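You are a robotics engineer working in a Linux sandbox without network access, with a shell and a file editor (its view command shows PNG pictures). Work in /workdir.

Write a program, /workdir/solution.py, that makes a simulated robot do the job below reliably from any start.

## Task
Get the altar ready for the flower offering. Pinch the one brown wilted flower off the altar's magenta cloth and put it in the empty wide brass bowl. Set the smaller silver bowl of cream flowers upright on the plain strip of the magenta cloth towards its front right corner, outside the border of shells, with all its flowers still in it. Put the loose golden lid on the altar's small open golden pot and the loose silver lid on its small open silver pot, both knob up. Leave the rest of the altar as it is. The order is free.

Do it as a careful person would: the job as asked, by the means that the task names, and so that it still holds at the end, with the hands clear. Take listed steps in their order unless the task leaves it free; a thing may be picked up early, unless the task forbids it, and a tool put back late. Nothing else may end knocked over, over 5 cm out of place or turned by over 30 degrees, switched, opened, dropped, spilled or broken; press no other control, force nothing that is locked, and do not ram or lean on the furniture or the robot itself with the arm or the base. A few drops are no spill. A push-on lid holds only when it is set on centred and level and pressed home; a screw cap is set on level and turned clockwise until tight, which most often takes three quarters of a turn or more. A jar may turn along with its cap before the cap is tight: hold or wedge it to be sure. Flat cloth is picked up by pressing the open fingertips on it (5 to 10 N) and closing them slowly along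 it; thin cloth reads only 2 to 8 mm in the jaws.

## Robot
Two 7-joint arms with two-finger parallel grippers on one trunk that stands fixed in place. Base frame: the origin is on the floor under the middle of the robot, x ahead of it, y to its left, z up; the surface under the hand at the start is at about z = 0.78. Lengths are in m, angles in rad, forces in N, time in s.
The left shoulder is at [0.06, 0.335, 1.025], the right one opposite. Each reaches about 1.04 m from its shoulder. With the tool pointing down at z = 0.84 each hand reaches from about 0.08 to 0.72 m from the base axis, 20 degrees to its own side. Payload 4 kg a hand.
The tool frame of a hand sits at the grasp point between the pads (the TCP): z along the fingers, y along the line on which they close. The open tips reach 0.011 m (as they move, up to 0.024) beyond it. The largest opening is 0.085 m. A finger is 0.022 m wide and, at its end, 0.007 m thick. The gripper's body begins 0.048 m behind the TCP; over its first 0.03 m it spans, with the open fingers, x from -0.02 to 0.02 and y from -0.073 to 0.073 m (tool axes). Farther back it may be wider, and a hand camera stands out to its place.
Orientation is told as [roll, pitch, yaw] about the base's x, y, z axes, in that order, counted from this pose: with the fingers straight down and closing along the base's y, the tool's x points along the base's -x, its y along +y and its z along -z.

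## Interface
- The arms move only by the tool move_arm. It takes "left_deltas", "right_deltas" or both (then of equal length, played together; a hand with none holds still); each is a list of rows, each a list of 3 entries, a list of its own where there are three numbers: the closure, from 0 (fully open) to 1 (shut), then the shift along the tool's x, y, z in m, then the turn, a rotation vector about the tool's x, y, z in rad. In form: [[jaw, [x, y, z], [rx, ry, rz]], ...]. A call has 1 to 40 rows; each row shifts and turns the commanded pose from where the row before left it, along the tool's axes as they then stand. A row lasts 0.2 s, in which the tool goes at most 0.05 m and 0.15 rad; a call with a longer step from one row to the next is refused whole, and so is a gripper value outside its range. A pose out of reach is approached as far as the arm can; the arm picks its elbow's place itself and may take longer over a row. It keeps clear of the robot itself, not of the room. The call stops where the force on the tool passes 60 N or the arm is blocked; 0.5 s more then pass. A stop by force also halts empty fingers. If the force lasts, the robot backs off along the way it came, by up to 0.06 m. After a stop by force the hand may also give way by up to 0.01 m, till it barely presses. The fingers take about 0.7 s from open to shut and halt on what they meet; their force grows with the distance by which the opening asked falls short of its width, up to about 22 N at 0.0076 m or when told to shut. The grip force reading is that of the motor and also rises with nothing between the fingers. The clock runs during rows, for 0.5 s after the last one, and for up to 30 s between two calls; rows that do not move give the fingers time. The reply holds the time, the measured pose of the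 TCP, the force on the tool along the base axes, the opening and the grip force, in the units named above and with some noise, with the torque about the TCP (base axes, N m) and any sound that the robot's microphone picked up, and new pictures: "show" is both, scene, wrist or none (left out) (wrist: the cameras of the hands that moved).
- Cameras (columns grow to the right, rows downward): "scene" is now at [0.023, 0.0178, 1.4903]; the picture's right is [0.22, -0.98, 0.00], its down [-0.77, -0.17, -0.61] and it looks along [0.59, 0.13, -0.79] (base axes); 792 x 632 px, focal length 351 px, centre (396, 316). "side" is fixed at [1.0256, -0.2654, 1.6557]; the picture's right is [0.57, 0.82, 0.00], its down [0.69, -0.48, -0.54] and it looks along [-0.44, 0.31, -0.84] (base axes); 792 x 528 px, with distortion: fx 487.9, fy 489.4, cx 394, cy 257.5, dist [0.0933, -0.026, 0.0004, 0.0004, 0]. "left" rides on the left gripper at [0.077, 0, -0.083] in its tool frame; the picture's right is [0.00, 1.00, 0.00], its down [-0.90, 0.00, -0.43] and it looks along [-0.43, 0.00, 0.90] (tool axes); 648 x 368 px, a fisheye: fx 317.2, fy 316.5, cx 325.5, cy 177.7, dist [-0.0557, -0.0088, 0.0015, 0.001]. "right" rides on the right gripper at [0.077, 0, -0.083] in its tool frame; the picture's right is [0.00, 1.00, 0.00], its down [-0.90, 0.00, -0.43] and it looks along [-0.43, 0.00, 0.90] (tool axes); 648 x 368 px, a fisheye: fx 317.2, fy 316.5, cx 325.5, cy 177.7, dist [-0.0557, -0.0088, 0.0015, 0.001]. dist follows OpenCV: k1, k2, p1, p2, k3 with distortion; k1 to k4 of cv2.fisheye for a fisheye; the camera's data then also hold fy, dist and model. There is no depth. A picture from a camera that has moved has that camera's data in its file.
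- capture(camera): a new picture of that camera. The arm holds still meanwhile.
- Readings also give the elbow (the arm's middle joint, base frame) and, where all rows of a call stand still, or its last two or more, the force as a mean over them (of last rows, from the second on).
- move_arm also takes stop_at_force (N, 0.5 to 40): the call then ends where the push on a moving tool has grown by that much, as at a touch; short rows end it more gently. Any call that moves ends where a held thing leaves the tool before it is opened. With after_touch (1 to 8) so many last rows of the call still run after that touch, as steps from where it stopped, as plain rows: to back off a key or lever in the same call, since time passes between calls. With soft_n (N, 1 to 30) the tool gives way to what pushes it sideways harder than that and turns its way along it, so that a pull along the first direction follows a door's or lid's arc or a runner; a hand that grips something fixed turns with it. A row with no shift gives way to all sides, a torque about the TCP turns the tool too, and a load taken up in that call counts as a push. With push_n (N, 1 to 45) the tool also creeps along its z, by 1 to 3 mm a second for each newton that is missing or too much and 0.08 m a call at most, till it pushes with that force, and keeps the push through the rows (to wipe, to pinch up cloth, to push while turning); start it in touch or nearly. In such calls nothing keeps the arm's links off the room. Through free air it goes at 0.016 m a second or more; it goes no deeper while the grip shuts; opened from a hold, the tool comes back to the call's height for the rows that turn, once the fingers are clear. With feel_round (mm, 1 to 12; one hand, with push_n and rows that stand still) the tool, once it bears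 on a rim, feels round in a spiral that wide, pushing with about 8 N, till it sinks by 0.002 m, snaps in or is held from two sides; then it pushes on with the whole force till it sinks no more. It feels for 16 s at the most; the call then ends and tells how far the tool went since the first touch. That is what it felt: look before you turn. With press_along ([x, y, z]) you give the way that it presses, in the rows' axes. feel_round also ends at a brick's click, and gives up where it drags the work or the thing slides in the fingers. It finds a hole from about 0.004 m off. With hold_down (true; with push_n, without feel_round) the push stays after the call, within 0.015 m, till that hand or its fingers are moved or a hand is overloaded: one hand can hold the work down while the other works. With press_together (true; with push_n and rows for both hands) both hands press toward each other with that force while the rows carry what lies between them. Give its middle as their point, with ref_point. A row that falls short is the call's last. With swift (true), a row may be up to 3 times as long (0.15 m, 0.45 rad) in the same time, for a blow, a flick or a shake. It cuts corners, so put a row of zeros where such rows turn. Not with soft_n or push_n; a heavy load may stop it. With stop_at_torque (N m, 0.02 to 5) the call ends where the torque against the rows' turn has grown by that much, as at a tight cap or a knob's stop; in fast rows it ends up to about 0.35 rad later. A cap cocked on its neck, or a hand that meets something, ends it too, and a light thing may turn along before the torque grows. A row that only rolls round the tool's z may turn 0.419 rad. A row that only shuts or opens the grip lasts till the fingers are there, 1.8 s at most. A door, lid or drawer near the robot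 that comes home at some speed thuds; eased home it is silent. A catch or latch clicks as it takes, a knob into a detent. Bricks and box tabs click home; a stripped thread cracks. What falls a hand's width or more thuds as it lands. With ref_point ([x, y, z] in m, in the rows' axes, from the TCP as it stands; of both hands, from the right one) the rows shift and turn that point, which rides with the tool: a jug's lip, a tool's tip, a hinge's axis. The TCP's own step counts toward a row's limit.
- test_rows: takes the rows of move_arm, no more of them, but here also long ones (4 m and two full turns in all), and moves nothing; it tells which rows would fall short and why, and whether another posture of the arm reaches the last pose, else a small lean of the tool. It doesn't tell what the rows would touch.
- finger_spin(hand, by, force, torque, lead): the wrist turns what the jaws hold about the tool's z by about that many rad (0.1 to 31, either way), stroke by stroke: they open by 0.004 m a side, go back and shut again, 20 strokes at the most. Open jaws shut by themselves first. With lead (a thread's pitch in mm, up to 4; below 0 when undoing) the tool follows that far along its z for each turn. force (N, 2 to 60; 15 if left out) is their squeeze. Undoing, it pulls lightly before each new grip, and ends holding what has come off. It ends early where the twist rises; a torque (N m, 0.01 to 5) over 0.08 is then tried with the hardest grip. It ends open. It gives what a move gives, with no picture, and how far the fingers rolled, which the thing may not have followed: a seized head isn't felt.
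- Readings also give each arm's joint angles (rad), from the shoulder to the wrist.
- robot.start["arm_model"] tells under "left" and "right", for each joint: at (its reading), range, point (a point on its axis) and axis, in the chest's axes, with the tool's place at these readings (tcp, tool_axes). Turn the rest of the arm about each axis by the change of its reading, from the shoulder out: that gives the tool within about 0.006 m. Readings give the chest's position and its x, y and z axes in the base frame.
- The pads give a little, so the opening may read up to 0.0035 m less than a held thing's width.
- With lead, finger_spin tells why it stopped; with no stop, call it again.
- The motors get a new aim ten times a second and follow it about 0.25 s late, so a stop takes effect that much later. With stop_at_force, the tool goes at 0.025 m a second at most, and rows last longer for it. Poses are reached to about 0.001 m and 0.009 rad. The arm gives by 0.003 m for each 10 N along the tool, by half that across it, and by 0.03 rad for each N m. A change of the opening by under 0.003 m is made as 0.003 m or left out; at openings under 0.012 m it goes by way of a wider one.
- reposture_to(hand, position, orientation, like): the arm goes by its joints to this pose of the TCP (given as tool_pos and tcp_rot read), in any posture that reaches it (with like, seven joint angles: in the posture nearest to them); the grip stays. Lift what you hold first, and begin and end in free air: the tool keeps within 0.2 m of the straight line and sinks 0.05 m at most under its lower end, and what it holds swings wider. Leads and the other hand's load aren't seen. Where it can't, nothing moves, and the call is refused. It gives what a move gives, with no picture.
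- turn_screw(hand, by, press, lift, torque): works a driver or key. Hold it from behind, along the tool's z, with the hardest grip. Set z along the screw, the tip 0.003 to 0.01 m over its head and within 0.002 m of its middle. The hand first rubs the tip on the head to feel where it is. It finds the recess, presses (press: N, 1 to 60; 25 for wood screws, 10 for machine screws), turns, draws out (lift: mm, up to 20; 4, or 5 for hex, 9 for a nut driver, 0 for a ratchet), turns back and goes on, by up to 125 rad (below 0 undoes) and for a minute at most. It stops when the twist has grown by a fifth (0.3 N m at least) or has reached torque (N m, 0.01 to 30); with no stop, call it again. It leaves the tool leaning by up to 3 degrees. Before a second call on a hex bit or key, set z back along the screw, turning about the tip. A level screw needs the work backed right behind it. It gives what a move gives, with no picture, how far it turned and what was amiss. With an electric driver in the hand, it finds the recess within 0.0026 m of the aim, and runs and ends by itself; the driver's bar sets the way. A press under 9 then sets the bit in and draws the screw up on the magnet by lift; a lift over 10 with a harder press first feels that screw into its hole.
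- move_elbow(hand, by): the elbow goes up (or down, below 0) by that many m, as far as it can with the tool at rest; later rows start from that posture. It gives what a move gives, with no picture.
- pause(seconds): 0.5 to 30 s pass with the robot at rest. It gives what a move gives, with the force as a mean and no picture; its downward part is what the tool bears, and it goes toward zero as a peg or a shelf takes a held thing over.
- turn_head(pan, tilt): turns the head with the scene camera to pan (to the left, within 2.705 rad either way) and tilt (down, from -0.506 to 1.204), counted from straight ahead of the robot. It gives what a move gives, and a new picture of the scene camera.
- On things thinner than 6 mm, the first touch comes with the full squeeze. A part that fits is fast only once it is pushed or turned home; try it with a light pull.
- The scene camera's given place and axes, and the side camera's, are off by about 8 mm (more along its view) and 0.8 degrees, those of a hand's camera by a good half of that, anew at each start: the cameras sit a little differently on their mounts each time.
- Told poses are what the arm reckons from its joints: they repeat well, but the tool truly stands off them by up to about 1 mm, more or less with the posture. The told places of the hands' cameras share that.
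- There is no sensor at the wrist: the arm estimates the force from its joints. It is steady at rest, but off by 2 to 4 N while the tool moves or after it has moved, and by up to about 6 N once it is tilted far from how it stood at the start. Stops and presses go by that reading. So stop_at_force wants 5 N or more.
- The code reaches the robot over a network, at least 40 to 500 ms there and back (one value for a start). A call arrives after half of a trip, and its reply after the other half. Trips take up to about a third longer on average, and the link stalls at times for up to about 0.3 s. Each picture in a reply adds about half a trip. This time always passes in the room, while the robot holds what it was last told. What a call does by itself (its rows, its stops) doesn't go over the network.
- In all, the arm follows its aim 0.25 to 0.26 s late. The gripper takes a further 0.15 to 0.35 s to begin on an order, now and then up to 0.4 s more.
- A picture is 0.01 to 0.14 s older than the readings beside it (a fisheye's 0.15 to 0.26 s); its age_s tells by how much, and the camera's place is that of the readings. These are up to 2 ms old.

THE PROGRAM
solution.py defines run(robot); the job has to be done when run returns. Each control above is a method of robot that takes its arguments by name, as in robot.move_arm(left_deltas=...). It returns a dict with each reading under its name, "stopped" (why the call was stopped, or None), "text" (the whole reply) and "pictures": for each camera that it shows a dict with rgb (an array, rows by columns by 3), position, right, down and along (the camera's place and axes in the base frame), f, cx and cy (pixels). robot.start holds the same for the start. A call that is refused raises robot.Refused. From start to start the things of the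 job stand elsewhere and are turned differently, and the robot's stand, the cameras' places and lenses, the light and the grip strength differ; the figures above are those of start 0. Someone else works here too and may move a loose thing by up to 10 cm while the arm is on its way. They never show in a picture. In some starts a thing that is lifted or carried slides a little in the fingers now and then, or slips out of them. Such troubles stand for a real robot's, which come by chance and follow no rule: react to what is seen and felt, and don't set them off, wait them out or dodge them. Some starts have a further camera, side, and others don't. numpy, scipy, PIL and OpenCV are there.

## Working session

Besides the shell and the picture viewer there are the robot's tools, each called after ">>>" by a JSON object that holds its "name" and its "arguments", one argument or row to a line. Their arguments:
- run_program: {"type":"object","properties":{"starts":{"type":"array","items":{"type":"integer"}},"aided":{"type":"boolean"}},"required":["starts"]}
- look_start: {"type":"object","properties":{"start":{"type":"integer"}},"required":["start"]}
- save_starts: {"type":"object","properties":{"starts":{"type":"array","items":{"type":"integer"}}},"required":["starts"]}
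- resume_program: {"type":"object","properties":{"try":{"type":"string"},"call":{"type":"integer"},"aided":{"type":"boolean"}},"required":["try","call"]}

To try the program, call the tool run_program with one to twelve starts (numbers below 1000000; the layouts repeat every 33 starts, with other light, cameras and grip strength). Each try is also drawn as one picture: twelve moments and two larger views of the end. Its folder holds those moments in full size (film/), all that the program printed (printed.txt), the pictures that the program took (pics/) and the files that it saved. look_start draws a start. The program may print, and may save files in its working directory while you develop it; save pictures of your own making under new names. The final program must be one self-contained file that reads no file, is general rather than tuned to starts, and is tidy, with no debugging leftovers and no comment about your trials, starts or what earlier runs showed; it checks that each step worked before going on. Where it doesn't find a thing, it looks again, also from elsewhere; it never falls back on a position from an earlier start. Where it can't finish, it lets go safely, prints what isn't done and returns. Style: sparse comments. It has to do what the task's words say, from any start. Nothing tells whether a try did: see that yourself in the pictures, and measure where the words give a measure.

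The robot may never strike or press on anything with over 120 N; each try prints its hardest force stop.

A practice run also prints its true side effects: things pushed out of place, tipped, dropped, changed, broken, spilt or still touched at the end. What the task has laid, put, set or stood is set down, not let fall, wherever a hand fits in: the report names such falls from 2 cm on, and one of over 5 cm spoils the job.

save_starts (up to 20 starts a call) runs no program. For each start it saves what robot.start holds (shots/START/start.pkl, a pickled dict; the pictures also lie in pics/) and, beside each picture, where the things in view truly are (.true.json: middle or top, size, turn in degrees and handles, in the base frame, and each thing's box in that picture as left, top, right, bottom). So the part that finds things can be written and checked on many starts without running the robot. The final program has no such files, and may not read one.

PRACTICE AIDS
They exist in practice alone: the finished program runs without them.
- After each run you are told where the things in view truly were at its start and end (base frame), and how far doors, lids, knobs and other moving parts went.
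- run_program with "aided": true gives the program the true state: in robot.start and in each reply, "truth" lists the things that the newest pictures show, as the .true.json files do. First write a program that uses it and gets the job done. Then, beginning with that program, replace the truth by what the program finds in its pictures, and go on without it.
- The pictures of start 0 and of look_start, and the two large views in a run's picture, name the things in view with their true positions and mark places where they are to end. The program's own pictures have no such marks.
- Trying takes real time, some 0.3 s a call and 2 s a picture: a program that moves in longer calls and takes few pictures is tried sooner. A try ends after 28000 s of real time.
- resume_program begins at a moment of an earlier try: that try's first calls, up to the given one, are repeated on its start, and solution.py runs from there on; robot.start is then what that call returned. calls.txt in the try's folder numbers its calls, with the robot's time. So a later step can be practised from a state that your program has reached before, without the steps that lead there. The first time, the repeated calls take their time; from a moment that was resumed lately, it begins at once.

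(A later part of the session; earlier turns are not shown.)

```bash
cd /workdir && cmp solution.py dev/sol_031.py && echo same; cat src/a_head.py src/b_view.py
```

```text
same
"""Gets the altar ready: wilted flower into the brass bowl, flower bowl onto the cloth, lids onto their pots."""
from collections import namedtuple
from functools import partial

import cv2
import numpy as np
from scipy import ndimage
from scipy.optimize import least_squares
from scipy.signal import fftconvolve
from scipy.spatial.transform import Rotation

UP = np.array([0.0, 0.0, 1.0])
COUNTER = 0.78
CLOTH = COUNTER + 0.075
SEAT = CLOTH + 0.022
ALTAR_DEPTH = 0.365
DRAPE = 0.06

FULL_OPENING = 0.085
WRIST_TO_TCP = 0.3095
WRIST_RANGE = (0.275, 0.727)
CAMERA_IN_TOOL = np.array([0.077, 0.0, -0.083])
FINGERTIPS = np.array([-0.005, 0.0, 0.024])

# Places for a hand's camera, from the middle of the altar's front edge: x, y, height and the hand's tilt.
VIEWPOINTS = {
    "right": [(-0.03, -0.1, 0.5, 0.62), (-0.25, 0.0, 0.34, 0.45), (-0.13, 0.0, 0.34, 0.5),
              (0.06, -0.17, 0.33, 0.5), (-0.1, -0.15, 0.42, 0.4), (-0.16, 0.16, 0.34, 0.45)],
    "left": [(0.05, 0.2, 0.47, 0.72), (-0.28, 0.24, 0.34, 0.42), (-0.15, 0.2, 0.34, 0.47),
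             (-0.21, 0.42, 0.34, 0.12), (-0.3, 0.02, 0.34, 0.42), (-0.14, 0.0, 0.34, 0.47),
             (-0.02, 0.24, 0.33, 0.5), (0.2, 0.2, 0.37, 0.8)],
}

# The same from a thing's last known place: from above it, and aslant under the cloth's hem.
FROM_ABOVE = [(0.0, 0.0, 0.29, 0.45), (-0.05, 0.05, 0.29, 0.45), (0.05, -0.03, 0.29, 0.45)]
ASLANT = [(-0.01, -0.09, 0.25, 0.5), (-0.13, -0.06, 0.23, 0.75), (-0.12, 0.05, 0.23, 0.7), (-0.01, 0.07, 0.25, 0.5)]

# Round things: the rim's radius and height, the whole height, the innermost clear circle, and the rise towards it.
Shape = namedtuple("Shape", "radius rim height inner slope")
SHAPES = {
    "wilted flower": Shape(0.010, 0.003, 0.006, 0.010, 0.0),
    "brass bowl": Shape(0.054, 0.043, 0.044, 0.054, 0.0),
    "flower bowl": Shape(0.0345, 0.034, 0.035, 0.0335, 0.0),
    "golden lid": Shape(0.022, 0.004, 0.0245, 0.022, 0.0),
    "silver lid": Shape(0.021, 0.004, 0.039, 0.012, 0.57),
    "golden pot": Shape(0.026, 0.025, 0.026, 0.019, 0.0),
    "silver pot": Shape(0.020, 0.025, 0.026, 0.0165, 0.0),
}
# The ranges of red and yellow tint inside a thing's rim.
TINTS = {
    "brass bowl": ((0.0, 0.55), (0.45, 1.4)),
    "flower bowl": ((-0.05, 0.3), (0.06, 0.42)),
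    "golden lid": ((0.0, 0.42), (0.3, 0.82)),
    "silver lid": ((-0.12, 0.24), (-0.1, 0.29)),
    "golden pot": ((0.05, 0.55), (0.78, 1.6)),
    "silver pot": ((0.55, 1.4), (-0.3, 0.3)),
}
LEVELS = {
    "wilted flower": (COUNTER, CLOTH),
    "brass bowl": (COUNTER,),
    "flower bowl": (COUNTER, CLOTH),
    "golden lid": (COUNTER, CLOTH, SEAT),
    "silver lid": (COUNTER, CLOTH, SEAT),
    "golden pot": (CLOTH,),
    "silver pot": (CLOTH,),
}
SURE = 0.8
KNOB_RADIUS = 0.004
# How far a lid's axis is from upright when it rests on its rim and its knob.
TIPPED = {"golden lid": 2.27, "silver lid": 2.0}


class Setback(Exception):
    """A step did not go as planned."""


class Slip(Setback):
    """A hand has lost its load."""


class Impasse(Setback):
    """Trying again would not help."""


def at_height(point, z):
    return np.array([point[0], point[1], z])


def apart(a, b):
    return float(np.hypot(a[0] - b[0], a[1] - b[1]))


def turn2d(angle):
    return np.array([[np.cos(angle), -np.sin(angle)], [np.sin(angle), np.cos(angle)]])


def attitude(heading, tilt):
    """Tool axes with the fingers leaning from straight down towards the heading, camera on top."""
    ch, sh, ct, st = np.cos(heading), np.sin(heading), np.cos(tilt), np.sin(tilt)
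    return np.array([[ct * ch, sh, st * ch], [ct * sh, -ch, st * sh], [st, 0.0, -ct]])


def tip_length(opening):
    """How far the fingertips reach beyond the TCP."""
    return np.sqrt(0.057 ** 2 - (opening / 2 - 0.006) ** 2) - 0.0328


# ---------------------------------------------------------------- pictures

class View:
    """A picture with its camera's geometry; a hand's picture also knows what the fingers hide."""

    def __init__(self, picture, mount=np.zeros(6), tool=None):
        axes = Rotation.from_matrix(np.column_stack([picture[k] for k in ("right", "down", "along")])).as_matrix()
        self.picture, self.tool = picture, tool
        self.rgb = picture["rgb"].astype(np.float32)
        self.position = picture["position"] + axes @ mount[:3]
        self.axes = axes @ Rotation.from_rotvec(mount[3:6]).as_matrix()
        self.focal = np.array([picture["f"], picture.get("fy", picture["f"])])
        self.centre = np.array([picture["cx"], picture["cy"]])

    def _radius(self, angle):
        if self.picture.get("model") == "fisheye":
            return angle * np.polyval([*self.picture["dist"][::-1], 1.0], angle ** 2)
        return np.tan(np.minimum(angle, 1.4))

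    def project(self, points):
        local = (np.asarray(points) - self.position) @ self.axes
        off = np.hypot(local[..., 0], local[..., 1]) + 1e-12
        scale = self._radius(np.arctan2(off, local[..., 2])) / off
        return self.centre + self.focal * local[..., :2] * scale[..., None]

    def on_plane(self, pixels, z):
        flat = (np.asarray(pixels) - self.centre) / self.focal
        off = np.linalg.norm(flat, axis=-1, keepdims=True) + 1e-12
        angles = np.linspace(0.0, 1.3, 1000)
        angle = np.interp(off, self._radius(angles), angles)
        rays = np.concatenate([flat / off * np.sin(angle), np.cos(angle)], axis=-1) @ self.axes.T
        return self.position + rays * (z - self.position[2]) / rays[..., 2:]

    def _behind_fingers(self, points):
        tcp, axes, opening = self.tool
        eye, local = (self.position - tcp) @ axes, (points - tcp) @ axes
        tip = tip_length(opening) + 0.001
        hidden = np.zeros(points.shape[:-1], bool)
        for x, front in ((0.021, -0.012), (0.012, tip), (0.0, tip), (-0.012, tip)):
            share = (eye[0] - x) / np.maximum(eye[0] - local[..., 0], 1e-6)
            y = np.abs(eye[1] + share * (local[..., 1] - eye[1]))
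            z = eye[2] + share * (local[..., 2] - eye[2])
            inner = opening / 2 - 0.002 + np.minimum(z + 0.018, 0.0)
            outer = opening / 2 + 0.009 + 0.55 * (tip - z)
            hidden |= (share < 1) & (z < front) & (y > inner) & (y < outer)
        return hidden

    def sample(self, points):
        """The colours at a grid of points, and which of these are in sight."""
        pixels = self.project(points).astype(np.float32)
        u, v = pixels[..., 0], pixels[..., 1]
        rows, columns = self.rgb.shape[:2]
        seen = (u > 1) & (u < columns - 2) & (v > 1) & (v < rows - 2)
        if self.tool is not None:
            seen &= np.linalg.norm((pixels - self.centre) / self.focal, axis=-1) < 0.97
            seen &= ~self._behind_fingers(points)
        return cv2.remap(self.rgb, u, v, cv2.INTER_CUBIC).clip(0), seen


class Plan:
    """A view redrawn to scale, as seen from above, on the level plane through a point."""

    def __init__(self, view, middle, reach, step):
        self.middle, self.step, self.half = np.asarray(middle, float), step, int(round(reach / step))
        self.points = self.place(*np.indices((2 * self.half + 1,) * 2))
        self.rgb, self.seen = view.sample(self.points)

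    def place(self, row, column):
        row, column = np.asarray(row, float), np.asarray(column, float)
        return self.middle + self.step * np.stack([self.half - row, self.half - column, 0 * row], axis=-1)


def matching_spots(first, second):
    """Pairs of places in two plans that show the same patch of texture."""
    patch, play = 16, 24
    textures = []
    for plan in (first, second):
        grey = plan.rgb.mean(axis=2)
        textures.append(cv2.GaussianBlur(grey, (0, 0), 1) - cv2.GaussianBlur(grey, (0, 0), 5))
    shared = ndimage.minimum_filter(first.seen & second.seen, 2 * patch + 5)
    span = patch + play
    pairs = []
    for i in range(span, len(shared) - span, patch):
        for j in range(span, len(shared) - span, patch):
            if not shared[i, j]:
                continue
            fit = cv2.matchTemplate(textures[1][i - span:i + span + 1, j - span:j + span + 1],
                                    textures[0][i - patch:i + patch + 1, j - patch:j + patch + 1],
                                    cv2.TM_CCOEFF_NORMED)
            _, best, _, (x, y) = cv2.minMaxLoc(fit)
            if best < 0.6 or not (0 < x < 2 * play and 0 < y < 2 * play):
                continue
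            peak = fit[y - 1:y + 2, x - 1:x + 2]
            slope = np.array([peak[2, 1] - peak[0, 1], peak[1, 2] - peak[1, 0]]) / 2
            mixed = (peak[2, 0] + peak[0, 2] - peak[2, 2] - peak[0, 0]) / 4
            curve = np.array([[2 * best - peak[2, 1] - peak[0, 1], mixed], [mixed, 2 * best - peak[1, 2] - peak[1, 0]]])
            if np.linalg.eigvalsh(curve)[0] > 0.03:
                di, dj = np.array([y, x]) - play + np.linalg.solve(curve, slope)
                pairs.append((first.place(i, j), second.place(i + di, j + dj)))
    return np.array(pairs).reshape(-1, 2, 3)


def fit_mount(views, spot):
    """The shift and turn of a hand's camera that make its views of the counter agree, or None."""
    plans = [Plan(view, spot, 0.24, 0.001) for view in views]
    links = []
    for a in range(len(views)):
        for b in range(a):
            pairs = matching_spots(plans[a], plans[b])
            links.append((a, b, views[a].project(pairs[:, 0]), views[b].project(pairs[:, 1])))

    def misfit(mount):
        moved = [View(view.picture, mount) for view in views]
        gaps = [moved[a].on_plane(pa, COUNTER) - moved[b].on_plane(pb, COUNTER) for a, b, pa, pb in links]
        return np.concatenate([np.concatenate(gaps)[:, :2].ravel() / 0.0005, mount / 0.008])

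    fit = least_squares(misfit, np.zeros(6), loss="soft_l1", x_scale=0.001)
    fit = least_squares(misfit, fit.x, loss="cauchy", x_scale=0.001)
    return fit.x if np.sum(np.abs(fit.fun) < 2) > 100 else None
```

```bash
cd /workdir && cat src/c_find.py src/d_arm.py
```

```text
# ---------------------------------------------------------------- finding things

def anywhere(points):
    return np.ones(points.shape[:-1], bool)


def tints(rgb):
    """How red and how yellow colours are, whatever their brightness."""
    red, green, blue = np.moveaxis(np.log(rgb + 12), -1, 0)
    return red - green, green - blue


def is_cloth(rgb):
    red, yellow = tints(rgb)
    return (red > 0.55) & (yellow < -0.2)


def find_edges(plan):
    """A plan's edges as complex numbers, no longer than one, at twice the angle of their normals."""
    shades = np.log(cv2.GaussianBlur(plan.rgb, (0, 0), 0.8) + 20)
    slopes = cv2.Sobel(shades, -1, 1, 0) + 1j * cv2.Sobel(shades, -1, 0, 1)
    edges = (slopes ** 2).sum(axis=2) + 6 * (slopes[..., 0] - slopes[..., 2]) ** 2
    seen = ndimage.minimum_filter(plan.seen, 3)
    return edges * seen / (np.abs(edges) + 0.05), seen


def roundness(plan, radius):
    """For each place on a plan, how much of a circle round it runs along edges."""
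    edges, seen = find_edges(plan)
    span = np.arange(-int(radius / plan.step) - 3, int(radius / plan.step) + 4)
    around = span[None, :] + 1j * span[:, None]
    ring = np.exp(-(np.abs(around) - radius / plan.step) ** 2)
    ring /= ring.sum()
    along = fftconvolve(edges, ring * np.exp(-2j * np.angle(around)), "same").real
    return along / np.maximum(fftconvolve(seen, ring, "same"), 0.7)


def unroll(view, foot, radii, heights):
    """The colours on circles about an upright axis, by angle and circle, and which are in sight."""
    angles = np.linspace(0, 2 * np.pi, 72, endpoint=False)[:, None]
    circles = np.broadcast_arrays(radii * np.cos(angles), radii * np.sin(angles), heights)
    return view.sample(foot + np.stack(circles, axis=-1))


def symmetry(view, name, foot):
    """How sharply the circles of a round thing line up about this foot."""
    shape = SHAPES[name]
    radii = np.arange(shape.inner - 0.003, shape.radius + 0.003, 0.0005)
    rgb, seen = unroll(view, foot, radii, shape.rim + shape.slope * np.maximum(shape.radius - radii, 0))
    steps = np.diff(np.log(rgb + 20), axis=1) * (seen[:, 1:] & seen[:, :-1])[..., None]
    return np.sum(np.mean(steps, axis=0) ** 2) + 4 * np.sum(np.mean(steps[..., 0] - steps[..., 2], axis=0) ** 2)


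def seam_darkness(view, name, foot):
    """How plainly a thin dark line runs round the rim of a thing with this foot."""
    rgb, _ = unroll(view, foot, SHAPES[name].radius + np.array([-0.0007, 0.0003, 0.0013]), SHAPES[name].rim)
    shades = np.log(rgb + 20).mean(axis=2)
    return np.mean(np.clip(shades[:, ::2] - shades[:, 1:2], 0.0, 0.1))


def best_near(point, merit, millimetres=3):
    """The place of greatest merit on the level round a point."""
    for step, count in ((0.001, millimetres), (0.0004, 1), (0.00015, 1)):
        span = step * np.arange(-count, count + 1)
        point = max((point + [x, y, 0.0] for x in span for y in span), key=merit)
    return point


def knob_darkness(view, knob):
    """How much darker a ball at this place is than what is seen round it."""
    across = np.linalg.svd((knob - view.position)[None])[2][1:]
    angles = np.linspace(0, 2 * np.pi, 24, endpoint=False)
    spokes = np.column_stack([np.cos(angles), np.sin(angles)]) @ across
    rgb, _ = view.sample(knob + KNOB_RADIUS * np.array([0.6, 0.8, 1.2, 1.4])[:, None, None] * spokes)
    shades = np.log(rgb + 20).mean(axis=2)
    return float(np.mean(np.minimum(shades[2:].mean(axis=0) - shades[:2].mean(axis=0), 0.4)))


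def find_round(view, name, middle, reach, allowed=anywhere, least=0.6):
    """The merit and the foot of the likeliest sighting of a round thing that stands on this level, or None."""
    shape = SHAPES[name]
    radius = shape.inner if name.endswith("pot") else shape.radius
    plan = Plan(view, middle + shape.rim * UP, reach + shape.radius, 0.001 if radius < 0.03 else 0.0015)
    score = roundness(plan, radius) * allowed(plan.points)
    score *= np.linalg.norm(plan.points - plan.middle, axis=-1) < reach
    sightings = []
    for row, column in np.argwhere((score == ndimage.maximum_filter(score, 15)) & (score > least - 0.2)):
        foot, merit = at_height(plan.points[row, column], middle[2]), score[row, column]
        inside, seen_inside = unroll(view, foot, np.linspace(0.2, 0.85, 8) * radius, shape.rim)
        around, seen_around = unroll(view, foot, shape.radius + np.array([0.005, 0.008, 0.011]), shape.rim)
        if min(seen_inside.mean(), seen_around.mean()) < 0.4:
            continue
        colour = tints(np.median(inside[seen_inside], axis=0))
        if tints(np.median(around[seen_around], axis=0))[1] > 0.45:
            continue
        if not all(low < tint < high for tint, (low, high) in zip(colour, TINTS[name])):
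            continue
        if name == "golden lid" and foot[2] == SEAT:
            foot = best_near(foot, partial(seam_darkness, view, name), 10)
        else:
            foot = best_near(foot, partial(symmetry, view, name))
        if name == "silver lid":
            merit += knob_darkness(view, find_knob(view, foot)) - 0.28
        if merit > least:
            sightings.append((merit, foot))
    return max(sightings, key=lambda sighting: sighting[0], default=None)


def find_fallen(views, name, middle, reach, allowed, least=0.66):
    """The rim's middle and the axis's heading and lean for a lid that is tipped or half under the cloth, or None."""
    shape, angles = SHAPES[name], np.linspace(0, 2 * np.pi, 24, endpoint=False)
    low, high = (0.3, 2.5) if name == "golden lid" else (-2.5, 0.3)
    maps = []
    for view in views:
        plan = Plan(view, middle, reach + 0.06, 0.001)
        plan.seen &= ~is_cloth(plan.rgb)
        yellow = tints(cv2.GaussianBlur(plan.rgb, (0, 0), 3))[1]
        maps.append((view.position - middle, (low < yellow) & (yellow < high) | ~plan.seen, *find_edges(plan)))

    def cells(eye, points):
        rays = points - middle - eye
        return np.moveaxis(plan.half - (eye[:2] - rays[..., :2] * eye[2] / rays[..., 2:]) / plan.step, -1, 0)

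    def read(values, places):
        return values[tuple(np.clip(np.round(places).astype(int), 0, len(values) - 1))]

    def fit(places, heading, lean):
        axes = Rotation.from_euler("yz", [lean, heading]).as_matrix()
        rim = shape.radius * np.column_stack([np.cos(angles), np.sin(angles)]) @ axes[:, :2].T
        centres = places + max(rim[:, 2].max(), shape.rim) * UP
        along = in_sight = 0.0
        for eye, metal, edges, seen in maps:
            rays, ring = centres - middle - eye, cells(eye, centres[:, None] + rim)
            facing = np.minimum(np.abs(rays @ axes[:, 2]) / np.linalg.norm(rays, axis=1) / 0.4, 1.0) ** 2
            down, right = np.roll(ring, 1, axis=2) - np.roll(ring, -1, axis=2)
            match = (read(edges, ring) * np.exp(2j * np.arctan2(right, down))).real.mean(axis=1)
            along = along + facing * match * read(metal, cells(eye, centres))
            in_sight = in_sight + facing * read(seen, ring).mean(axis=1)
        merits = along / np.maximum(in_sight, 0.5 * len(views)) * allowed(places)
        return merits.max(), centres[merits.argmax()], heading, lean

    def best_round(place, extent, step, poses):
        places = Plan(views[0], at_height(place, middle[2]), extent, step).points.reshape(-1, 3)
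        return max((fit(places, *pose) for pose in poses), key=lambda sighting: sighting[0])

    _, centre, heading, lean = best_round(middle, reach, 0.002, [(0.0, 0.0), *((a, TIPPED[name]) for a in angles)])
    merit, *pose = best_round(centre, 0.002, 0.0005, [(heading + a, lean) for a in np.linspace(-0.2, 0.2, 9)])
    return pose if merit > least else None


def find_knob(view, foot):
    """Where the silver lid's dark ball is."""
    return best_near(foot + (SHAPES["silver lid"].height - KNOB_RADIUS) * UP, lambda knob: knob_darkness(view, knob))


def outline_middle(view, name, foot):
    """The foot under the middle of a bright thing's outline, which need not be quite round or level."""
    radii = SHAPES[name].radius + np.arange(-0.005, 0.007, 0.0002)
    rgb, _ = unroll(view, foot, radii, SHAPES[name].rim)
    slopes = ndimage.gaussian_filter1d(np.log(rgb[..., 1] + 20), 3, order=1, mode="nearest")
    edge = 1000 * (radii[np.argmin(slopes, axis=1)] - SHAPES[name].radius)
    angles = np.linspace(0, 2 * np.pi, len(edge), endpoint=False)
    waves = np.column_stack([wave(order * angles) for order in (1, 2, 0) for wave in (np.cos, np.sin)])[:, :5]
    fit = np.zeros(5)
    for loss in ("soft_l1", "cauchy"):
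        fit = least_squares(lambda terms: np.append(waves @ terms - edge, terms[2:4]), fit, loss=loss, f_scale=0.3).x
    return foot + at_height(fit / 1000, 0.0)


def held_foot(view, name, foot):
    """Where the foot of a held thing is in the tool's axes, going by the part of its rim that shows."""
    tcp, axes, _ = view.tool
    across = np.linspace(-2.0, 2.0, 9)
    weights = across * np.exp(-across ** 2)

    def contrast(place):
        rgb, seen = unroll(view, place, SHAPES[name].radius + 0.0003 + 0.001 * across, SHAPES[name].rim)
        spokes = rgb[seen.all(axis=1)]
        return np.sum(tints(spokes)[0] @ weights) / max(len(spokes), 16)

    place = best_near(tcp + axes @ foot, contrast, 8)
    return axes.T @ (place - tcp) if contrast(place) > 0.25 else foot


def find_flower(view, middle, reach, allowed):
    """The merit and the place of the likeliest lone brown patch of a flower's size on this level, or None."""
    plan = Plan(view, middle + SHAPES["wilted flower"].rim * UP, reach + 0.02, 0.001)
    yellow = tints(cv2.GaussianBlur(plan.rgb, (0, 0), 0.7))[1]
    distance = np.hypot(*np.mgrid[-15:16, -15:16])
    around = cv2.dilate(cv2.GaussianBlur(yellow, (0, 0), 1.5), ((distance > 13.5) & (distance < 15)).astype(np.uint8))
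    score = cv2.filter2D(yellow, -1, (distance < 9) / np.sum(distance < 9)) - around
    score *= ndimage.minimum_filter(plan.seen, 21) & allowed(plan.points)
    score *= np.linalg.norm(plan.points - plan.middle, axis=-1) < reach
    row, column = np.unravel_index(np.argmax(score), score.shape)
    if score[row, column] < (0.12 if middle[2] == CLOTH else 0.07):
        return None
    close = np.linalg.norm(plan.points - plan.points[row, column], axis=-1) < 0.0135
    petals = close & (yellow > around[row, column] + score[row, column])
    (x, y), _ = cv2.minEnclosingCircle(np.float32(1000 * plan.points[petals][:, :2]))
    return score[row, column], np.array([x / 1000, y / 1000, middle[2]])


def find_petals(view, middle, reach, allowed=anywhere, least=0.26):
    """The merit and the place of the plainest star of six brown petals on this level, or None."""
    plan = Plan(view, middle + SHAPES["wilted flower"].rim * UP, reach + 0.008, 0.0008)
    shades = np.log(plan.rgb + 20)
    shades = np.dstack([shades, shades[..., 0] - shades[..., 2]])
    around = plan.step * (np.arange(-10, 11) + 1j * np.arange(-10, 11)[:, None])
    ring = (np.abs(around) > 0.005) & (np.abs(around) < 0.0081)

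    def mean(values, weights):
        return fftconvolve(values, weights[..., None] / np.abs(weights).sum(), "same", axes=(0, 1))

    sixfold = 2 * np.sum(np.abs(mean(shades, ring * np.exp(6j * np.angle(around)))) ** 2, axis=-1)
    score = sixfold / (np.sum(mean(shades ** 2, ring) - mean(shades, ring) ** 2, axis=-1) + 0.006)
    score *= mean(shades[..., 3:], np.abs(around) < 0.004)[..., 0] > 0.22
    score *= ndimage.minimum_filter(plan.seen, 13, mode="constant") & allowed(plan.points)
    score *= np.linalg.norm(plan.points - plan.middle, axis=-1) < reach
    best = np.unravel_index(np.argmax(score), score.shape)
    return (score[best], at_height(plan.points[best], middle[2])) if score[best] > least else None


def find_altar(view):
    """The altar's top as a block, from the outline of its cloth, or None."""
    plan = Plan(view, [0.85, 0.0, CLOTH], 0.55, 0.002)
    cloth = is_cloth(cv2.GaussianBlur(plan.rgb, (0, 0), 1)) & plan.seen
    labels, _ = ndimage.label(ndimage.binary_opening(cloth, iterations=2))
    sizes = np.bincount(labels.ravel())[1:]
    if sizes.max(initial=0) * plan.step ** 2 < 0.03:
        return None
    cloth = labels == 1 + np.argmax(sizes)
    down, right = np.gradient(ndimage.gaussian_filter(cloth.astype(float), 4))
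    yaw = np.angle(np.sum((down + 1j * right) ** 4)) / 4
    x, y = (plan.points[cloth][:, :2] @ turn2d(yaw)).T

    def edge(values, along):
        lines = np.round((along - along.min()) / 0.01).astype(int)
        return np.percentile(ndimage.maximum(values, lines, np.unique(lines)), 60)

    front, left, right = -edge(-x, y), edge(y, x), -edge(-y, x)
    front += DRAPE * max(front - view.position[0], 0.0) / (view.position[2] - CLOTH)
    if left - right < 0.4:
        return None
    return Block((0.0, 0.0), CLOTH, yaw=yaw).beside((front, front + ALTAR_DEPTH), (right, left), CLOTH)


def find_border(view, altar, known):
    """The square of shells, and whatever stands on the plain strips beside it but the known things, as blocks."""
    step, (deep, wide) = 0.002, altar.half
    xs, ys = np.arange(0.004 - deep, deep - 0.02, step), np.arange(0.008 - wide, wide - 0.008, step)
    points = np.array([[altar.place(x, y, CLOTH + 0.003) for y in ys] for x in xs])
    rgb, seen = view.sample(points)
    covered = ~is_cloth(rgb) & seen

    def span(values, shares):
        labels, _ = ndimage.label(ndimage.binary_closing(shares > 0.45, iterations=3))
        run = values[labels == 1 + np.argmax(np.bincount(labels, minlength=2)[1:])]
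        if len(run) * step < 0.2:
            raise Setback("the border of shells is not in sight")
        return run[0] - 0.004, run[-1] + 0.004

    right, left = span(ys, covered.sum(axis=0) / np.maximum(seen.sum(axis=0), 1))
    front, _ = span(xs, covered[:, (ys > right) & (ys < left)].mean(axis=1))
    covered[:, (ys > right - 0.004) & (ys < left + 0.004)] = False
    for block in known:
        covered &= block.distance(points) > 0.006
    labels, _ = ndimage.label(ndimage.binary_opening(covered, iterations=6))
    ornaments = [altar.beside(xs[rows][[0, -1]], ys[columns][[0, -1]], CLOTH + 0.072)
                 for rows, columns in ndimage.find_objects(labels)]
    return altar.beside((front, deep), (right, left), CLOTH + 0.012), ornaments


# ---------------------------------------------------------------- arms

class Block:
    """An upright obstacle: a rectangle on the plan, grown by a radius, up to a height."""

    def __init__(self, middle, top, radius=0.0, half=(0.0, 0.0), yaw=0.0):
        self.middle, self.top, self.radius = np.array(middle[:2], float), top, radius
        self.half, self.yaw = np.array(half, float), yaw

    def local(self, points):
        return (np.asarray(points)[..., :2] - self.middle) @ turn2d(self.yaw)

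    def place(self, x, y, z):
        return at_height(self.middle + turn2d(self.yaw) @ [x, y], z)

    def beside(self, xs, ys, top):
        """A block that spans these ranges along this one's axes."""
        return Block(self.place(np.mean(xs), np.mean(ys), 0.0), top, 0.0, (np.ptp(xs) / 2, np.ptp(ys) / 2), self.yaw)

    def distance(self, points):
        return np.linalg.norm(np.maximum(np.abs(self.local(points)) - self.half, 0.0), axis=-1) - self.radius


def outside(points, blocks, margin=0.0):
    return np.all([block.distance(points) > margin for block in blocks], axis=0)


def hand_balls(tcp, axes, opening):
    """Centres and radii of balls that enclose the fingers, the camera and the wrist."""
    balls = [(0, 0, -0.11, 0.048), (-0.05, 0, -0.11, 0.024), (0.085, 0, -0.095, 0.028), (0, 0, -0.055, 0.02),
             (0, 0, -0.18, 0.05), (0, 0, -0.25, 0.05), (0, 0, -WRIST_TO_TCP, 0.06)]
    for side in (-1, 1):
        balls += [(0, side * opening / 2, tip_length(opening) - 0.01, 0.012),
                  (0, side * (opening / 2 + 0.01), -0.018, 0.016),
                  (0, side * 0.05, -0.065, 0.023), (0.055, side * 0.025, -0.15, 0.03)]
    balls = np.array(balls)
    return tcp + balls[:, :3] @ axes.T, balls[:, 3]


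def clearance(tcp, axes, opening, blocks):
    centres, radii = hand_balls(tcp, axes, opening)
    gaps = [np.hypot(np.maximum(block.distance(centres), 0), np.maximum(centres[:, 2] - block.top, 0)) - radii
            for block in blocks]
    return float(np.min(gaps, initial=1.0))


def between(start, end, share):
    """The pose that share of the way from one pose to another."""
    turn = Rotation.from_matrix(start[1].T @ end[1]).as_rotvec()
    return start[0] + share * (end[0] - start[0]), start[1] @ Rotation.from_rotvec(share * turn).as_matrix()


def angle_between(a, b):
    return float(Rotation.from_matrix(a.T @ b).magnitude())


# What a hand carries: its name, its foot in the tool's axes, and the pose in which it was taken up.
Load = namedtuple("Load", "name foot origin")


class Arm:
    def __init__(self, robot, hand):
        self.robot, self.hand = robot, hand
        self.side = 1 if hand == "left" else -1
        self.shoulder = np.add(robot.start["chest position"], robot.start["arm_model"][hand]["point"][1])
        self.mount = np.zeros(6)
        self.width = FULL_OPENING
        self.load = None
        self.halted = False
        self._note(robot.start)
        self.aim = (self.tcp, self.axes)

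    def _note(self, reply):
        self.tcp = np.array(reply[f"{self.hand}_tool_pos"])
        self.axes = Rotation.from_euler("xyz", reply[f"{self.hand}_tcp_rot"]).as_matrix() @ np.diag([-1.0, 1.0, -1.0])
        self.joints = np.array(reply[f"{self.hand}_joint angles"])
        self.elbow = np.array(reply[f"{self.hand}_elbow"])
        self.opening = reply[f"{self.hand}_opening"]
        self.squeeze = reply[f"{self.hand}_grip_force"]

    def bearing(self, point):
        return float(np.arctan2(point[1] - self.shoulder[1], point[0] - self.shoulder[0]))

    def stretch(self, tcp, axes):
        return float(np.linalg.norm(tcp - WRIST_TO_TCP * axes[:, 2] - self.shoulder))

    def reaches(self, tcp, axes):
        return WRIST_RANGE[0] < self.stretch(tcp, axes) < WRIST_RANGE[1]

    def holds(self):
        return self.squeeze > 5.0 and self.opening > 0.003

    def _play(self, poses, **options):
        """Runs through poses, one to a row; tells whether the last was reached."""
        for first in range(0, len(poses), 40):
            rows = []
            for tcp, axes in poses[first:first + 40]:
                shift = self.aim[1].T @ (tcp - self.aim[0])
                turn = Rotation.from_matrix(self.aim[1].T @ axes).as_rotvec()
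                rows.append([float(1 - self.width / FULL_OPENING), shift.tolist(), turn.tolist()])
                self.aim = (tcp, axes)
            reply = self.robot.move_arm(**{f"{self.hand}_deltas": rows}, **options)
            self._note(reply)
            short = np.linalg.norm(self.tcp - self.aim[0]) > 0.006 or angle_between(self.axes, self.aim[1]) > 0.04
            self.halted = bool(reply["stopped"] or short)
            if self.halted:
                self.aim = (self.tcp, self.axes)
                return False
        return True

    def follow(self, poses, speed=0.2):
        """Goes through poses, starting and ending gently."""
        poses = [self.aim, *poses]
        costs = [max(np.linalg.norm(b[0] - a[0]) / (0.2 * speed), angle_between(a[1], b[1]) / 0.14, 1e-6)
                 for a, b in zip(poses, poses[1:])]
        marks = np.concatenate([[0.0], np.cumsum(costs)])
        count = int(np.ceil(marks[-1])) + 2
        pace = np.minimum(np.minimum(np.arange(1, count + 1), np.arange(count, 0, -1)), 3)
        rows = []
        for mark in np.cumsum(pace) / pace.sum() * marks[-1]:
            leg = min(np.searchsorted(marks, mark) - 1, len(costs) - 1)
            rows.append(between(poses[leg], poses[leg + 1], (mark - marks[leg]) / costs[leg]))
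        return self._play(rows)

    def move(self, tcp, axes=None, speed=0.2):
        return self.follow([(np.asarray(tcp, float), self.aim[1] if axes is None else axes)], speed)

    def shift(self, by, speed=0.1):
        return self.move(self.aim[0] + by, speed=speed)

    def feel(self, tcp, step=0.004, force=6.0):
        """Goes straight and slowly towards a place until something is touched; tells how far short it ended."""
        axes = self.aim[1]
        count = max(int(np.ceil(np.linalg.norm(tcp - self.aim[0]) / step)), 1)
        rows = [between(self.aim, (tcp, axes), (i + 1) / count) for i in range(count)]
        return 0.0 if self._play(rows, stop_at_force=force) else float(np.linalg.norm(tcp - self.tcp))

    def grip(self, width):
        self.width = width
        self._play([self.aim] * 3)

    def rest(self):
        self._note(self.robot.pause(seconds=0.5))
        self.aim = (self.tcp, self.axes)

    def steady_squeeze(self):
        readings = []
        for _ in range(3):
            self.rest()
            readings.append(self.squeeze)
        return float(np.mean(readings))

    def hover(self, height):
        """Brings the TCP to a height more closely than one move does."""
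        for _ in range(5):
            if abs(height - self.tcp[2]) > 0.0004:
                self.shift((height - self.tcp[2]) * UP)

    def mind_elbow(self):
        """Raises the elbow again if it has swung in towards the head."""
        heading = self.bearing(self.tcp - WRIST_TO_TCP * self.axes[:, 2])
        if self.side * ((self.elbow - self.shoulder)[:2] @ turn2d(heading))[1] < -0.13:
            self._note(self.robot.move_elbow(hand=self.hand, by=0.2))

    def look(self):
        self.rest()
        picture = self.robot.capture(camera=self.hand)["pictures"][self.hand]
        return View(picture, self.mount, (self.tcp, self.axes, self.opening))
```

```bash
cd /workdir && sed -n 1,330p src/e_job.py
```

```text
# ---------------------------------------------------------------- the job

Task = namedtuple("Task", "words arm step needs")


class Job:
    def __init__(self, robot):
        self.robot = robot
        self.left, self.right = Arm(robot, "left"), Arm(robot, "right")
        self.altar = None
        self.border = None
        self.ornaments = []
        self.places = {}
        self.missing = set()
        self.false_leads = []
        self.lost_at = {}
        self.bowl_fell = False
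        self.undone = [
            Task("the wilted flower into its bowl", self.right, self.clear_flower, ("wilted flower", "brass bowl")),
            Task("the flower bowl onto the cloth", self.right, self.set_bowl, ("flower bowl",)),
            Task("the silver lid onto its pot", self.left, partial(self.cover, "silver"), ("silver pot", "silver lid")),
            Task("the golden lid onto its pot", self.left, partial(self.cover, "golden"), ("golden pot", "golden lid")),
        ]

    # ---- getting about

    def flanks(self):
        """Room kept free for the wall to the altar's left and the rack before its right corner."""
        deep, wide = self.altar.half
        return [self.altar.beside((-deep - 0.095, deep), (wide + 0.15, wide + 0.27), COUNTER + 2.0),
                self.altar.beside((-deep - 0.235, -deep - 0.075), (-wide - 0.3, -wide + 0.04), COUNTER + 0.245)]

    def things(self, without=()):
        return [Block(place, place[2] + SHAPES[name].height, SHAPES[name].radius)
                for name, place in self.places.items() if name not in without]

    def low_blocks(self, without=()):
        deep, wide = self.altar.half
        blocks = [self.altar, self.altar.beside((-deep - 0.13, deep), (wide + 0.05, wide + 0.15), COUNTER + 0.05)]
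        if self.border is not None:
            blocks += [self.border, Block(self.border.middle, CLOTH + 0.08, 0.095)]
        return blocks + self.things(without) + self.ornaments

    def hub(self, z):
        """A place over the open counter before the altar."""
        return self.altar.place(-self.altar.half[0] - 0.2, 0.1, z)

    def safe_height(self, arm, tcp, axes, blocks):
        """The lowest height of the TCP at which hand and load pass over what stands here, the elbow not cramped."""
        centres, radii = hand_balls(tcp, axes, max(arm.width, arm.opening))
        lowest = centres[:, 2] - radii
        if arm.load:
            centres = np.vstack([centres, tcp + axes @ arm.load.foot])
            radii, lowest = np.append(radii, SHAPES[arm.load.name].radius), np.append(lowest, centres[-1, 2])
        floor = np.full(len(radii), COUNTER + 0.018)
        for block in blocks:
            floor = np.maximum(floor, block.top - 2.0 * np.maximum(block.distance(centres) - radii - 0.012, 0.0))
        rise = np.max(floor + 0.012 - lowest)
        wrist = tcp - WRIST_TO_TCP * axes[:, 2] - arm.shoulder
        lacking = (WRIST_RANGE[0] - 0.015) ** 2 - wrist[0] ** 2 - wrist[1] ** 2
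        return tcp[2] + (max(rise, np.sqrt(lacking) - wrist[2]) if lacking > 0 else rise)

    def travel(self, arm, tcp, axes, speed=None):
        """Takes the hand to a pose, or as near above it as is clear, over low things and round tall ones."""
        blocks, flanks = self.low_blocks(without=arm.load[:1] if arm.load else ()), self.flanks()

        def route(*stops):
            poses = []
            for a, b in zip(stops, stops[1:]):
                count = int(max(apart(a[0], b[0]) / 0.01, angle_between(a[1], b[1]) / 0.05)) + 2
                for share in np.linspace(0, 1, count):
                    point, turned = between(a, b, share)
                    height = max(point[2], self.safe_height(arm, point, turned, blocks))
                    poses.append((at_height(point, height), turned))
            return poses

        def cost(poses):
            rooms = [min(clearance(*pose, max(arm.width, arm.opening), flanks), 0.02) for pose in poses]
            points = np.array([point for point, _ in poses])
            return np.linalg.norm(np.diff(points, axis=0) * [1, 1, 3], axis=1).sum() - 100 * min(rooms)

        routes = [route(arm.aim, (tcp, axes))]
        halfway, half_turned = between(arm.aim, (tcp, axes), 0.5)
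        for aside in (0.02, 0.045):
            routes.append(route(arm.aim, (halfway - [0.0, arm.side * aside, 0.0], half_turned), (tcp, axes)))
        for aside in ([0.0, 0.1, 0.0], [0.0, 0.0, 0.0], [0.08, 0.0, 0.0]):
            hub = self.hub(min(arm.aim[0][2], tcp[2])) + aside
            swung = Rotation.from_rotvec((arm.bearing(hub) - arm.bearing(arm.aim[0])) * UP).as_matrix() @ arm.aim[1]
            routes.append(route(arm.aim, (hub, swung), (tcp, axes)))
            routes.append(route(arm.aim, (hub, swung), (hub, axes), (tcp, axes)))
        arrived = arm.follow(min(routes, key=cost), speed or (0.1 if arm.load else 0.2))
        self.check_load(arm)
        if arm.load is None:
            arm.mind_elbow()
        if not arrived:
            raise Setback(f"the {arm.hand} hand did not get where it should")

    def choose_attitude(self, arm, point, in_tool, tilts, opening, without):
        """The attitude that brings a point of the tool to a place with the most room and the least twist."""
        blocks = self.flanks() + self.low_blocks(without)
        blocks = [block for block in blocks if block is not self.altar or point[2] < CLOTH]
        options = []
        for tilt in tilts:
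            for swing in np.radians(np.arange(-100, 101, 10)):
                axes = attitude(arm.bearing(point) + swing, tilt)
                tcp = point - axes @ in_tool
                poses = [tcp, tcp + 0.03 * UP - 0.04 * axes[:, 2]]
                if all(arm.reaches(pose, axes) for pose in poses):
                    room = min(clearance(pose, axes, opening, blocks) for pose in poses)
                    options.append((100 * min(room, 0.015) - 0.3 * abs(swing) - 2 * abs(tilt - tilts[0]), axes))
        if not options:
            self.missing.add(without[0])
            raise Setback(f"the {without[0]} is out of reach")
        return max(options, key=lambda option: option[0])[1]

    def make_way(self, arm):
        """Takes a hand out of the head's view and turns its camera to the front."""
        tcp = arm.shoulder + [0.27, arm.side * 0.1, 0.1]
        heading = np.arctan2(arm.axes[1, 0], arm.axes[0, 0]) % (2 * np.pi)
        if arm.side * arm.joints[6] > 0:
            heading -= 2 * np.pi
        arm.follow([(at_height(arm.tcp, max(tcp[2], arm.tcp[2])), arm.axes),
                    (tcp, attitude(heading / 2, 0.0)), (tcp, attitude(0.0, 0.1))])

    def park(self, arm):
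        tcp, axes = arm.shoulder + [0.27, arm.side * 0.1, 0.1], attitude(0.0, 0.1)
        self.travel(arm, self.hub(tcp[2]), axes)
        arm.move(tcp)

    # ---- looking

    def head_view(self, pan, tilt):
        self.robot.turn_head(pan=pan, tilt=tilt)
        return View(self.robot.capture(camera="scene")["pictures"]["scene"])

    def locate_altar(self):
        for pan, tilt in ((0.0, 0.75), (0.35, 0.6), (-0.35, 0.6)):
            self.altar = find_altar(self.head_view(pan, tilt))
            if self.altar is not None:
                return
        raise Setback("the altar is not in sight")

    def calibrate(self, arm):
        """Finds how the hand's camera really sits by viewing the counter from several sides."""
        spot, views = self.hub(COUNTER), []
        self.travel(arm, at_height(spot, arm.tcp[2]), arm.aim[1])
        for height in (0.17, 0.2):
            for swing, tilt, rise in ((-1.5, 0.4, 0.0), (0.0, 0.0, 0.0), (0.0, 0.55, 0.07), (1.5, 0.4, 0.0)):
                axes = attitude(arm.bearing(spot) + swing, tilt)
                ahead = at_height(axes[:, 0], 0.0)
                self.travel(arm, spot + (height + rise) * UP - 0.1 * (tilt - 0.2) * ahead, axes)
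                views.append(arm.look())
            mount = fit_mount(views, spot)
            if mount is not None:
                arm.mount = mount
                return

    def viewing_pose(self, x, y, height, tilt):
        """The pose that puts a hand's camera over a place given from the middle of the altar's front edge."""
        axes = attitude(self.altar.yaw, tilt)
        return self.altar.place(x - self.altar.half[0], y, COUNTER + height) - axes @ CAMERA_IN_TOOL, axes

    def view_from(self, arm, viewpoint):
        arm.width = FULL_OPENING
        self.travel(arm, *self.viewing_pose(*viewpoint))
        return arm.look()

    def spot(self, view, name, levels, near=None, reach=None, least=0.6):
        """The merit and place of the best sighting of a thing on these levels, or None."""
        deep, wide = self.altar.half
        pot = name.replace("lid", "pot")
        others = self.things(without=(name, name.replace("pot", "lid"), pot)) + self.ornaments
        leftmost = 0.1 if name == "wilted flower" else wide + 0.32

        def on_counter(points):
            x, y = np.moveaxis(self.altar.local(points), -1, 0)
            free = (x < -deep + 0.01) & (y > -wide - 0.06) & (y < leftmost)
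            sightlines = (view.position - points) / (view.position[2] - COUNTER)
            for block in self.low_blocks(without=(name,)) if name == "wilted flower" else []:
                free &= block.distance(points + sightlines * (block.top - COUNTER)) > 0
            return free

        def on_cloth(points):
            free = (self.altar.distance(points) < 0.01) & (self.altar.local(points)[..., 1] < leftmost)
            if name.endswith(("pot", "flower")):
                free &= self.border.distance(points) > 0
            return free if name.endswith("pot") else free & outside(points, others, SHAPES[name].radius / 2)

        sightings = []
        for level in levels:
            middle = at_height(view.position if near is None else near, level)
            area = (middle, reach or min(view.position[2] - level, 0.4), on_counter if level == COUNTER else on_cloth)
            if name == "wilted flower":
                sightings += [find_flower(view, *area), level == COUNTER and find_petals(view, *area)]
            elif level != SEAT:
                sightings.append(find_round(view, name, *area, least))
            elif pot in self.places:
                sightings.append(find_round(view, name, at_height(self.places[pot], SEAT), 0.014, least=0.36))
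        return max(filter(None, sightings), key=lambda sighting: sighting[0], default=None)

    def survey(self, arm):
        """Looks over the altar and the counter on a hand's side and notes what stands where."""
        view = self.view_from(arm, VIEWPOINTS[arm.hand][0])
        if arm is self.right:
            self.altar = find_altar(view) or self.altar
            self.border, _ = find_border(view, self.altar, [])
        self.ornaments = []
        sightings = [(name, self.spot(view, name, [CLOTH]))
                     for name in (["wilted flower"] if arm is self.right else ["golden pot", "silver pot"])]
        for viewpoint in VIEWPOINTS[arm.hand][1:3]:
            counter = self.view_from(arm, viewpoint)
            sightings += [(name, self.spot(counter, name, [COUNTER])) for name in TINTS
                          if not name.endswith("pot") and self.places.get(name, UP * COUNTER)[2] == COUNTER]
        for name, (_, place) in sorted((pair for pair in sightings if pair[1]), key=lambda pair: pair[1][0]):
            self.places[name] = place
        _, self.ornaments = find_border(view, self.altar, self.things())

    def viewpoints_round(self, arm, place, offsets):
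        """Those of the viewpoints about a place that the hand can take."""
        viewpoints = np.add(offsets, [*self.altar.local(place) + [self.altar.half[0], 0.0], 0.0, 0.0])
        poses = [self.viewing_pose(*viewpoint) for viewpoint in viewpoints]
        return [viewpoint for viewpoint, pose in zip(viewpoints, poses)
                if arm.reaches(*pose) and clearance(*pose, FULL_OPENING, self.flanks()) > 0.015]

    def scan(self, arm, name, viewpoints, best=(0.0, None)):
        """The merit and place of the best sighting from these viewpoints; a sure one ends the round."""
        for viewpoint in viewpoints:
            if best[0] > SURE:
                break
            merit, place = self.spot(self.view_from(arm, viewpoint), name, LEVELS[name]) or (0.0, None)
            if name == "wilted flower" and merit and best[0] and apart(place, best[1]) < 0.01:
                merit = 1.0
            if merit > best[0] and all(lead != name or apart(place, spot) > 0.02 for lead, spot in self.false_leads):
                best = (merit, place)
        return best

    def search(self, arm, name):
        """Looks for a thing from one place after another, beginning round where it was last seen."""
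        for _ in range(4):
            last = self.places.pop(name, arm.tcp)
            best = self.scan(arm, name, self.viewpoints_round(arm, last, FROM_ABOVE))
            if best[0] > SURE or name not in TIPPED or not self.rescue_lid(arm, name, last):
                break
        usual = np.array(sorted(VIEWPOINTS[arm.hand], key=lambda point: apart(self.viewing_pose(*point)[0], last)))
        merit, place = self.scan(arm, name, usual, best)
        if not merit:
            merit, place = self.scan(arm, name, usual + [-0.04, -0.03 * arm.side, 0.0, 0.05])
        if not merit:
            raise Impasse(f"the {name} is nowhere to be seen")
        self.places[name] = place
        self.missing.discard(name)
        if name in TIPPED:
            self.false_leads.append((name, place))

    def stand_off(self, name, tcp, axes):
        """Draws a place of the TCP back until the altar does not hide a thing at its foot from the camera."""
        place = self.places[name]
        gap = max(self.altar.distance(place) - SHAPES[name].radius, 0.0)
        overhang = self.altar.local(tcp + axes @ CAMERA_IN_TOOL)[0] + self.altar.half[0]
        excess = max(overhang + 0.02 - gap, 0.0) if place[2] + SHAPES[name].rim < COUNTER + 0.02 else 0.0
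        return self.altar.place(*self.altar.local(tcp) - [excess, 0.0], tcp[2])

    def close_in(self, arm, name, pose_for):
        """Moves to where a thing is seen well and looks until it is where it was thought to be."""
        for _ in range(4):
            thought = self.places[name]
            tcp, axes = pose_for(thought)
            self.travel(arm, self.stand_off(name, tcp, axes), axes)
            view = arm.look()
            sighting = self.spot(view, name, [thought[2]], thought, 0.012, least=0.75)
            if sighting:
                self.places[name] = sighting[1]
                return sighting[1], axes, view
            arm.shift(0.06 * UP - 0.06 * axes[:, 2])
            sighting = self.spot(arm.look(), name, [thought[2]], thought, 0.13)
            if sighting is None:
                break
            self.places[name] = sighting[1]
        self.missing.add(name)
        raise Setback(f"the {name} is not where it was")

    # ---- handling

    def take_up(self, arm, name, place):
        arm.load = Load(name, arm.axes.T @ (place - arm.tcp), (arm.tcp, arm.axes))
        self.false_leads.clear()

    def check_load(self, arm):
        """Makes sure that the hand still has its load; a flower is held too lightly to go by the squeeze alone."""
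        if arm.load is None or not arm.halted and (arm.holds() or arm.load.name == "wilted flower"):
            return
        if arm.steady_squeeze() < 0.3 or arm.opening < 0.003:
            name = arm.load.name
            self.places[name] = self.lost_at[name] = arm.tcp + arm.axes @ arm.load.foot
            self.missing.add(name)
            arm.load = None
            raise Slip(f"the {name} slipped out of the fingers")

    def set_down(self, arm, tcp, slack):
        """Lowers the hand to a place, and as much beyond it, until something bears."""
        arm.move(at_height(tcp, arm.aim[0][2]), speed=0.05)
        if arm.feel(tcp + 0.008 * UP) < 0.005:
            arm.feel(tcp - slack * UP, 0.001, 5.0)
        self.check_load(arm)

    def release(self, arm, width):
        self.places[arm.load.name] = arm.tcp + arm.axes @ arm.load.foot
        arm.load = None
        arm.grip(width)

    def pinch_flower(self, arm, name):
        """Takes a flower with no more force than holds it, the fingertips just clear of what it lies on."""
        arm.width = 0.032

        def over_flower(place):
            axes = self.choose_attitude(arm, place, FINGERTIPS, np.arange(0.05, 0.8, 0.05), arm.width, (name,))
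            return place - axes @ FINGERTIPS + 0.03 * UP, axes

        place, axes, _ = self.close_in(arm, name, over_flower)
        tcp = place - axes @ FINGERTIPS + 0.006 * axes[2, 0] * UP
        self.set_down(arm, tcp, 0.005)
        if arm.tcp[2] > tcp[2] + 0.003:
            raise Setback(f"the fingers met something on their way to the {name}")
        height = arm.tcp[2] + 0.0021
        arm.move(at_height(arm.aim[0], height))
        # The jaws make no small steps, so each slightly tighter pinch starts from a wider opening.
        for width in 0.0222 - np.geomspace(0.002, 0.009, 18):
            arm.grip(width + 0.0035)
            arm.hover(height)
            arm.grip(width)
```

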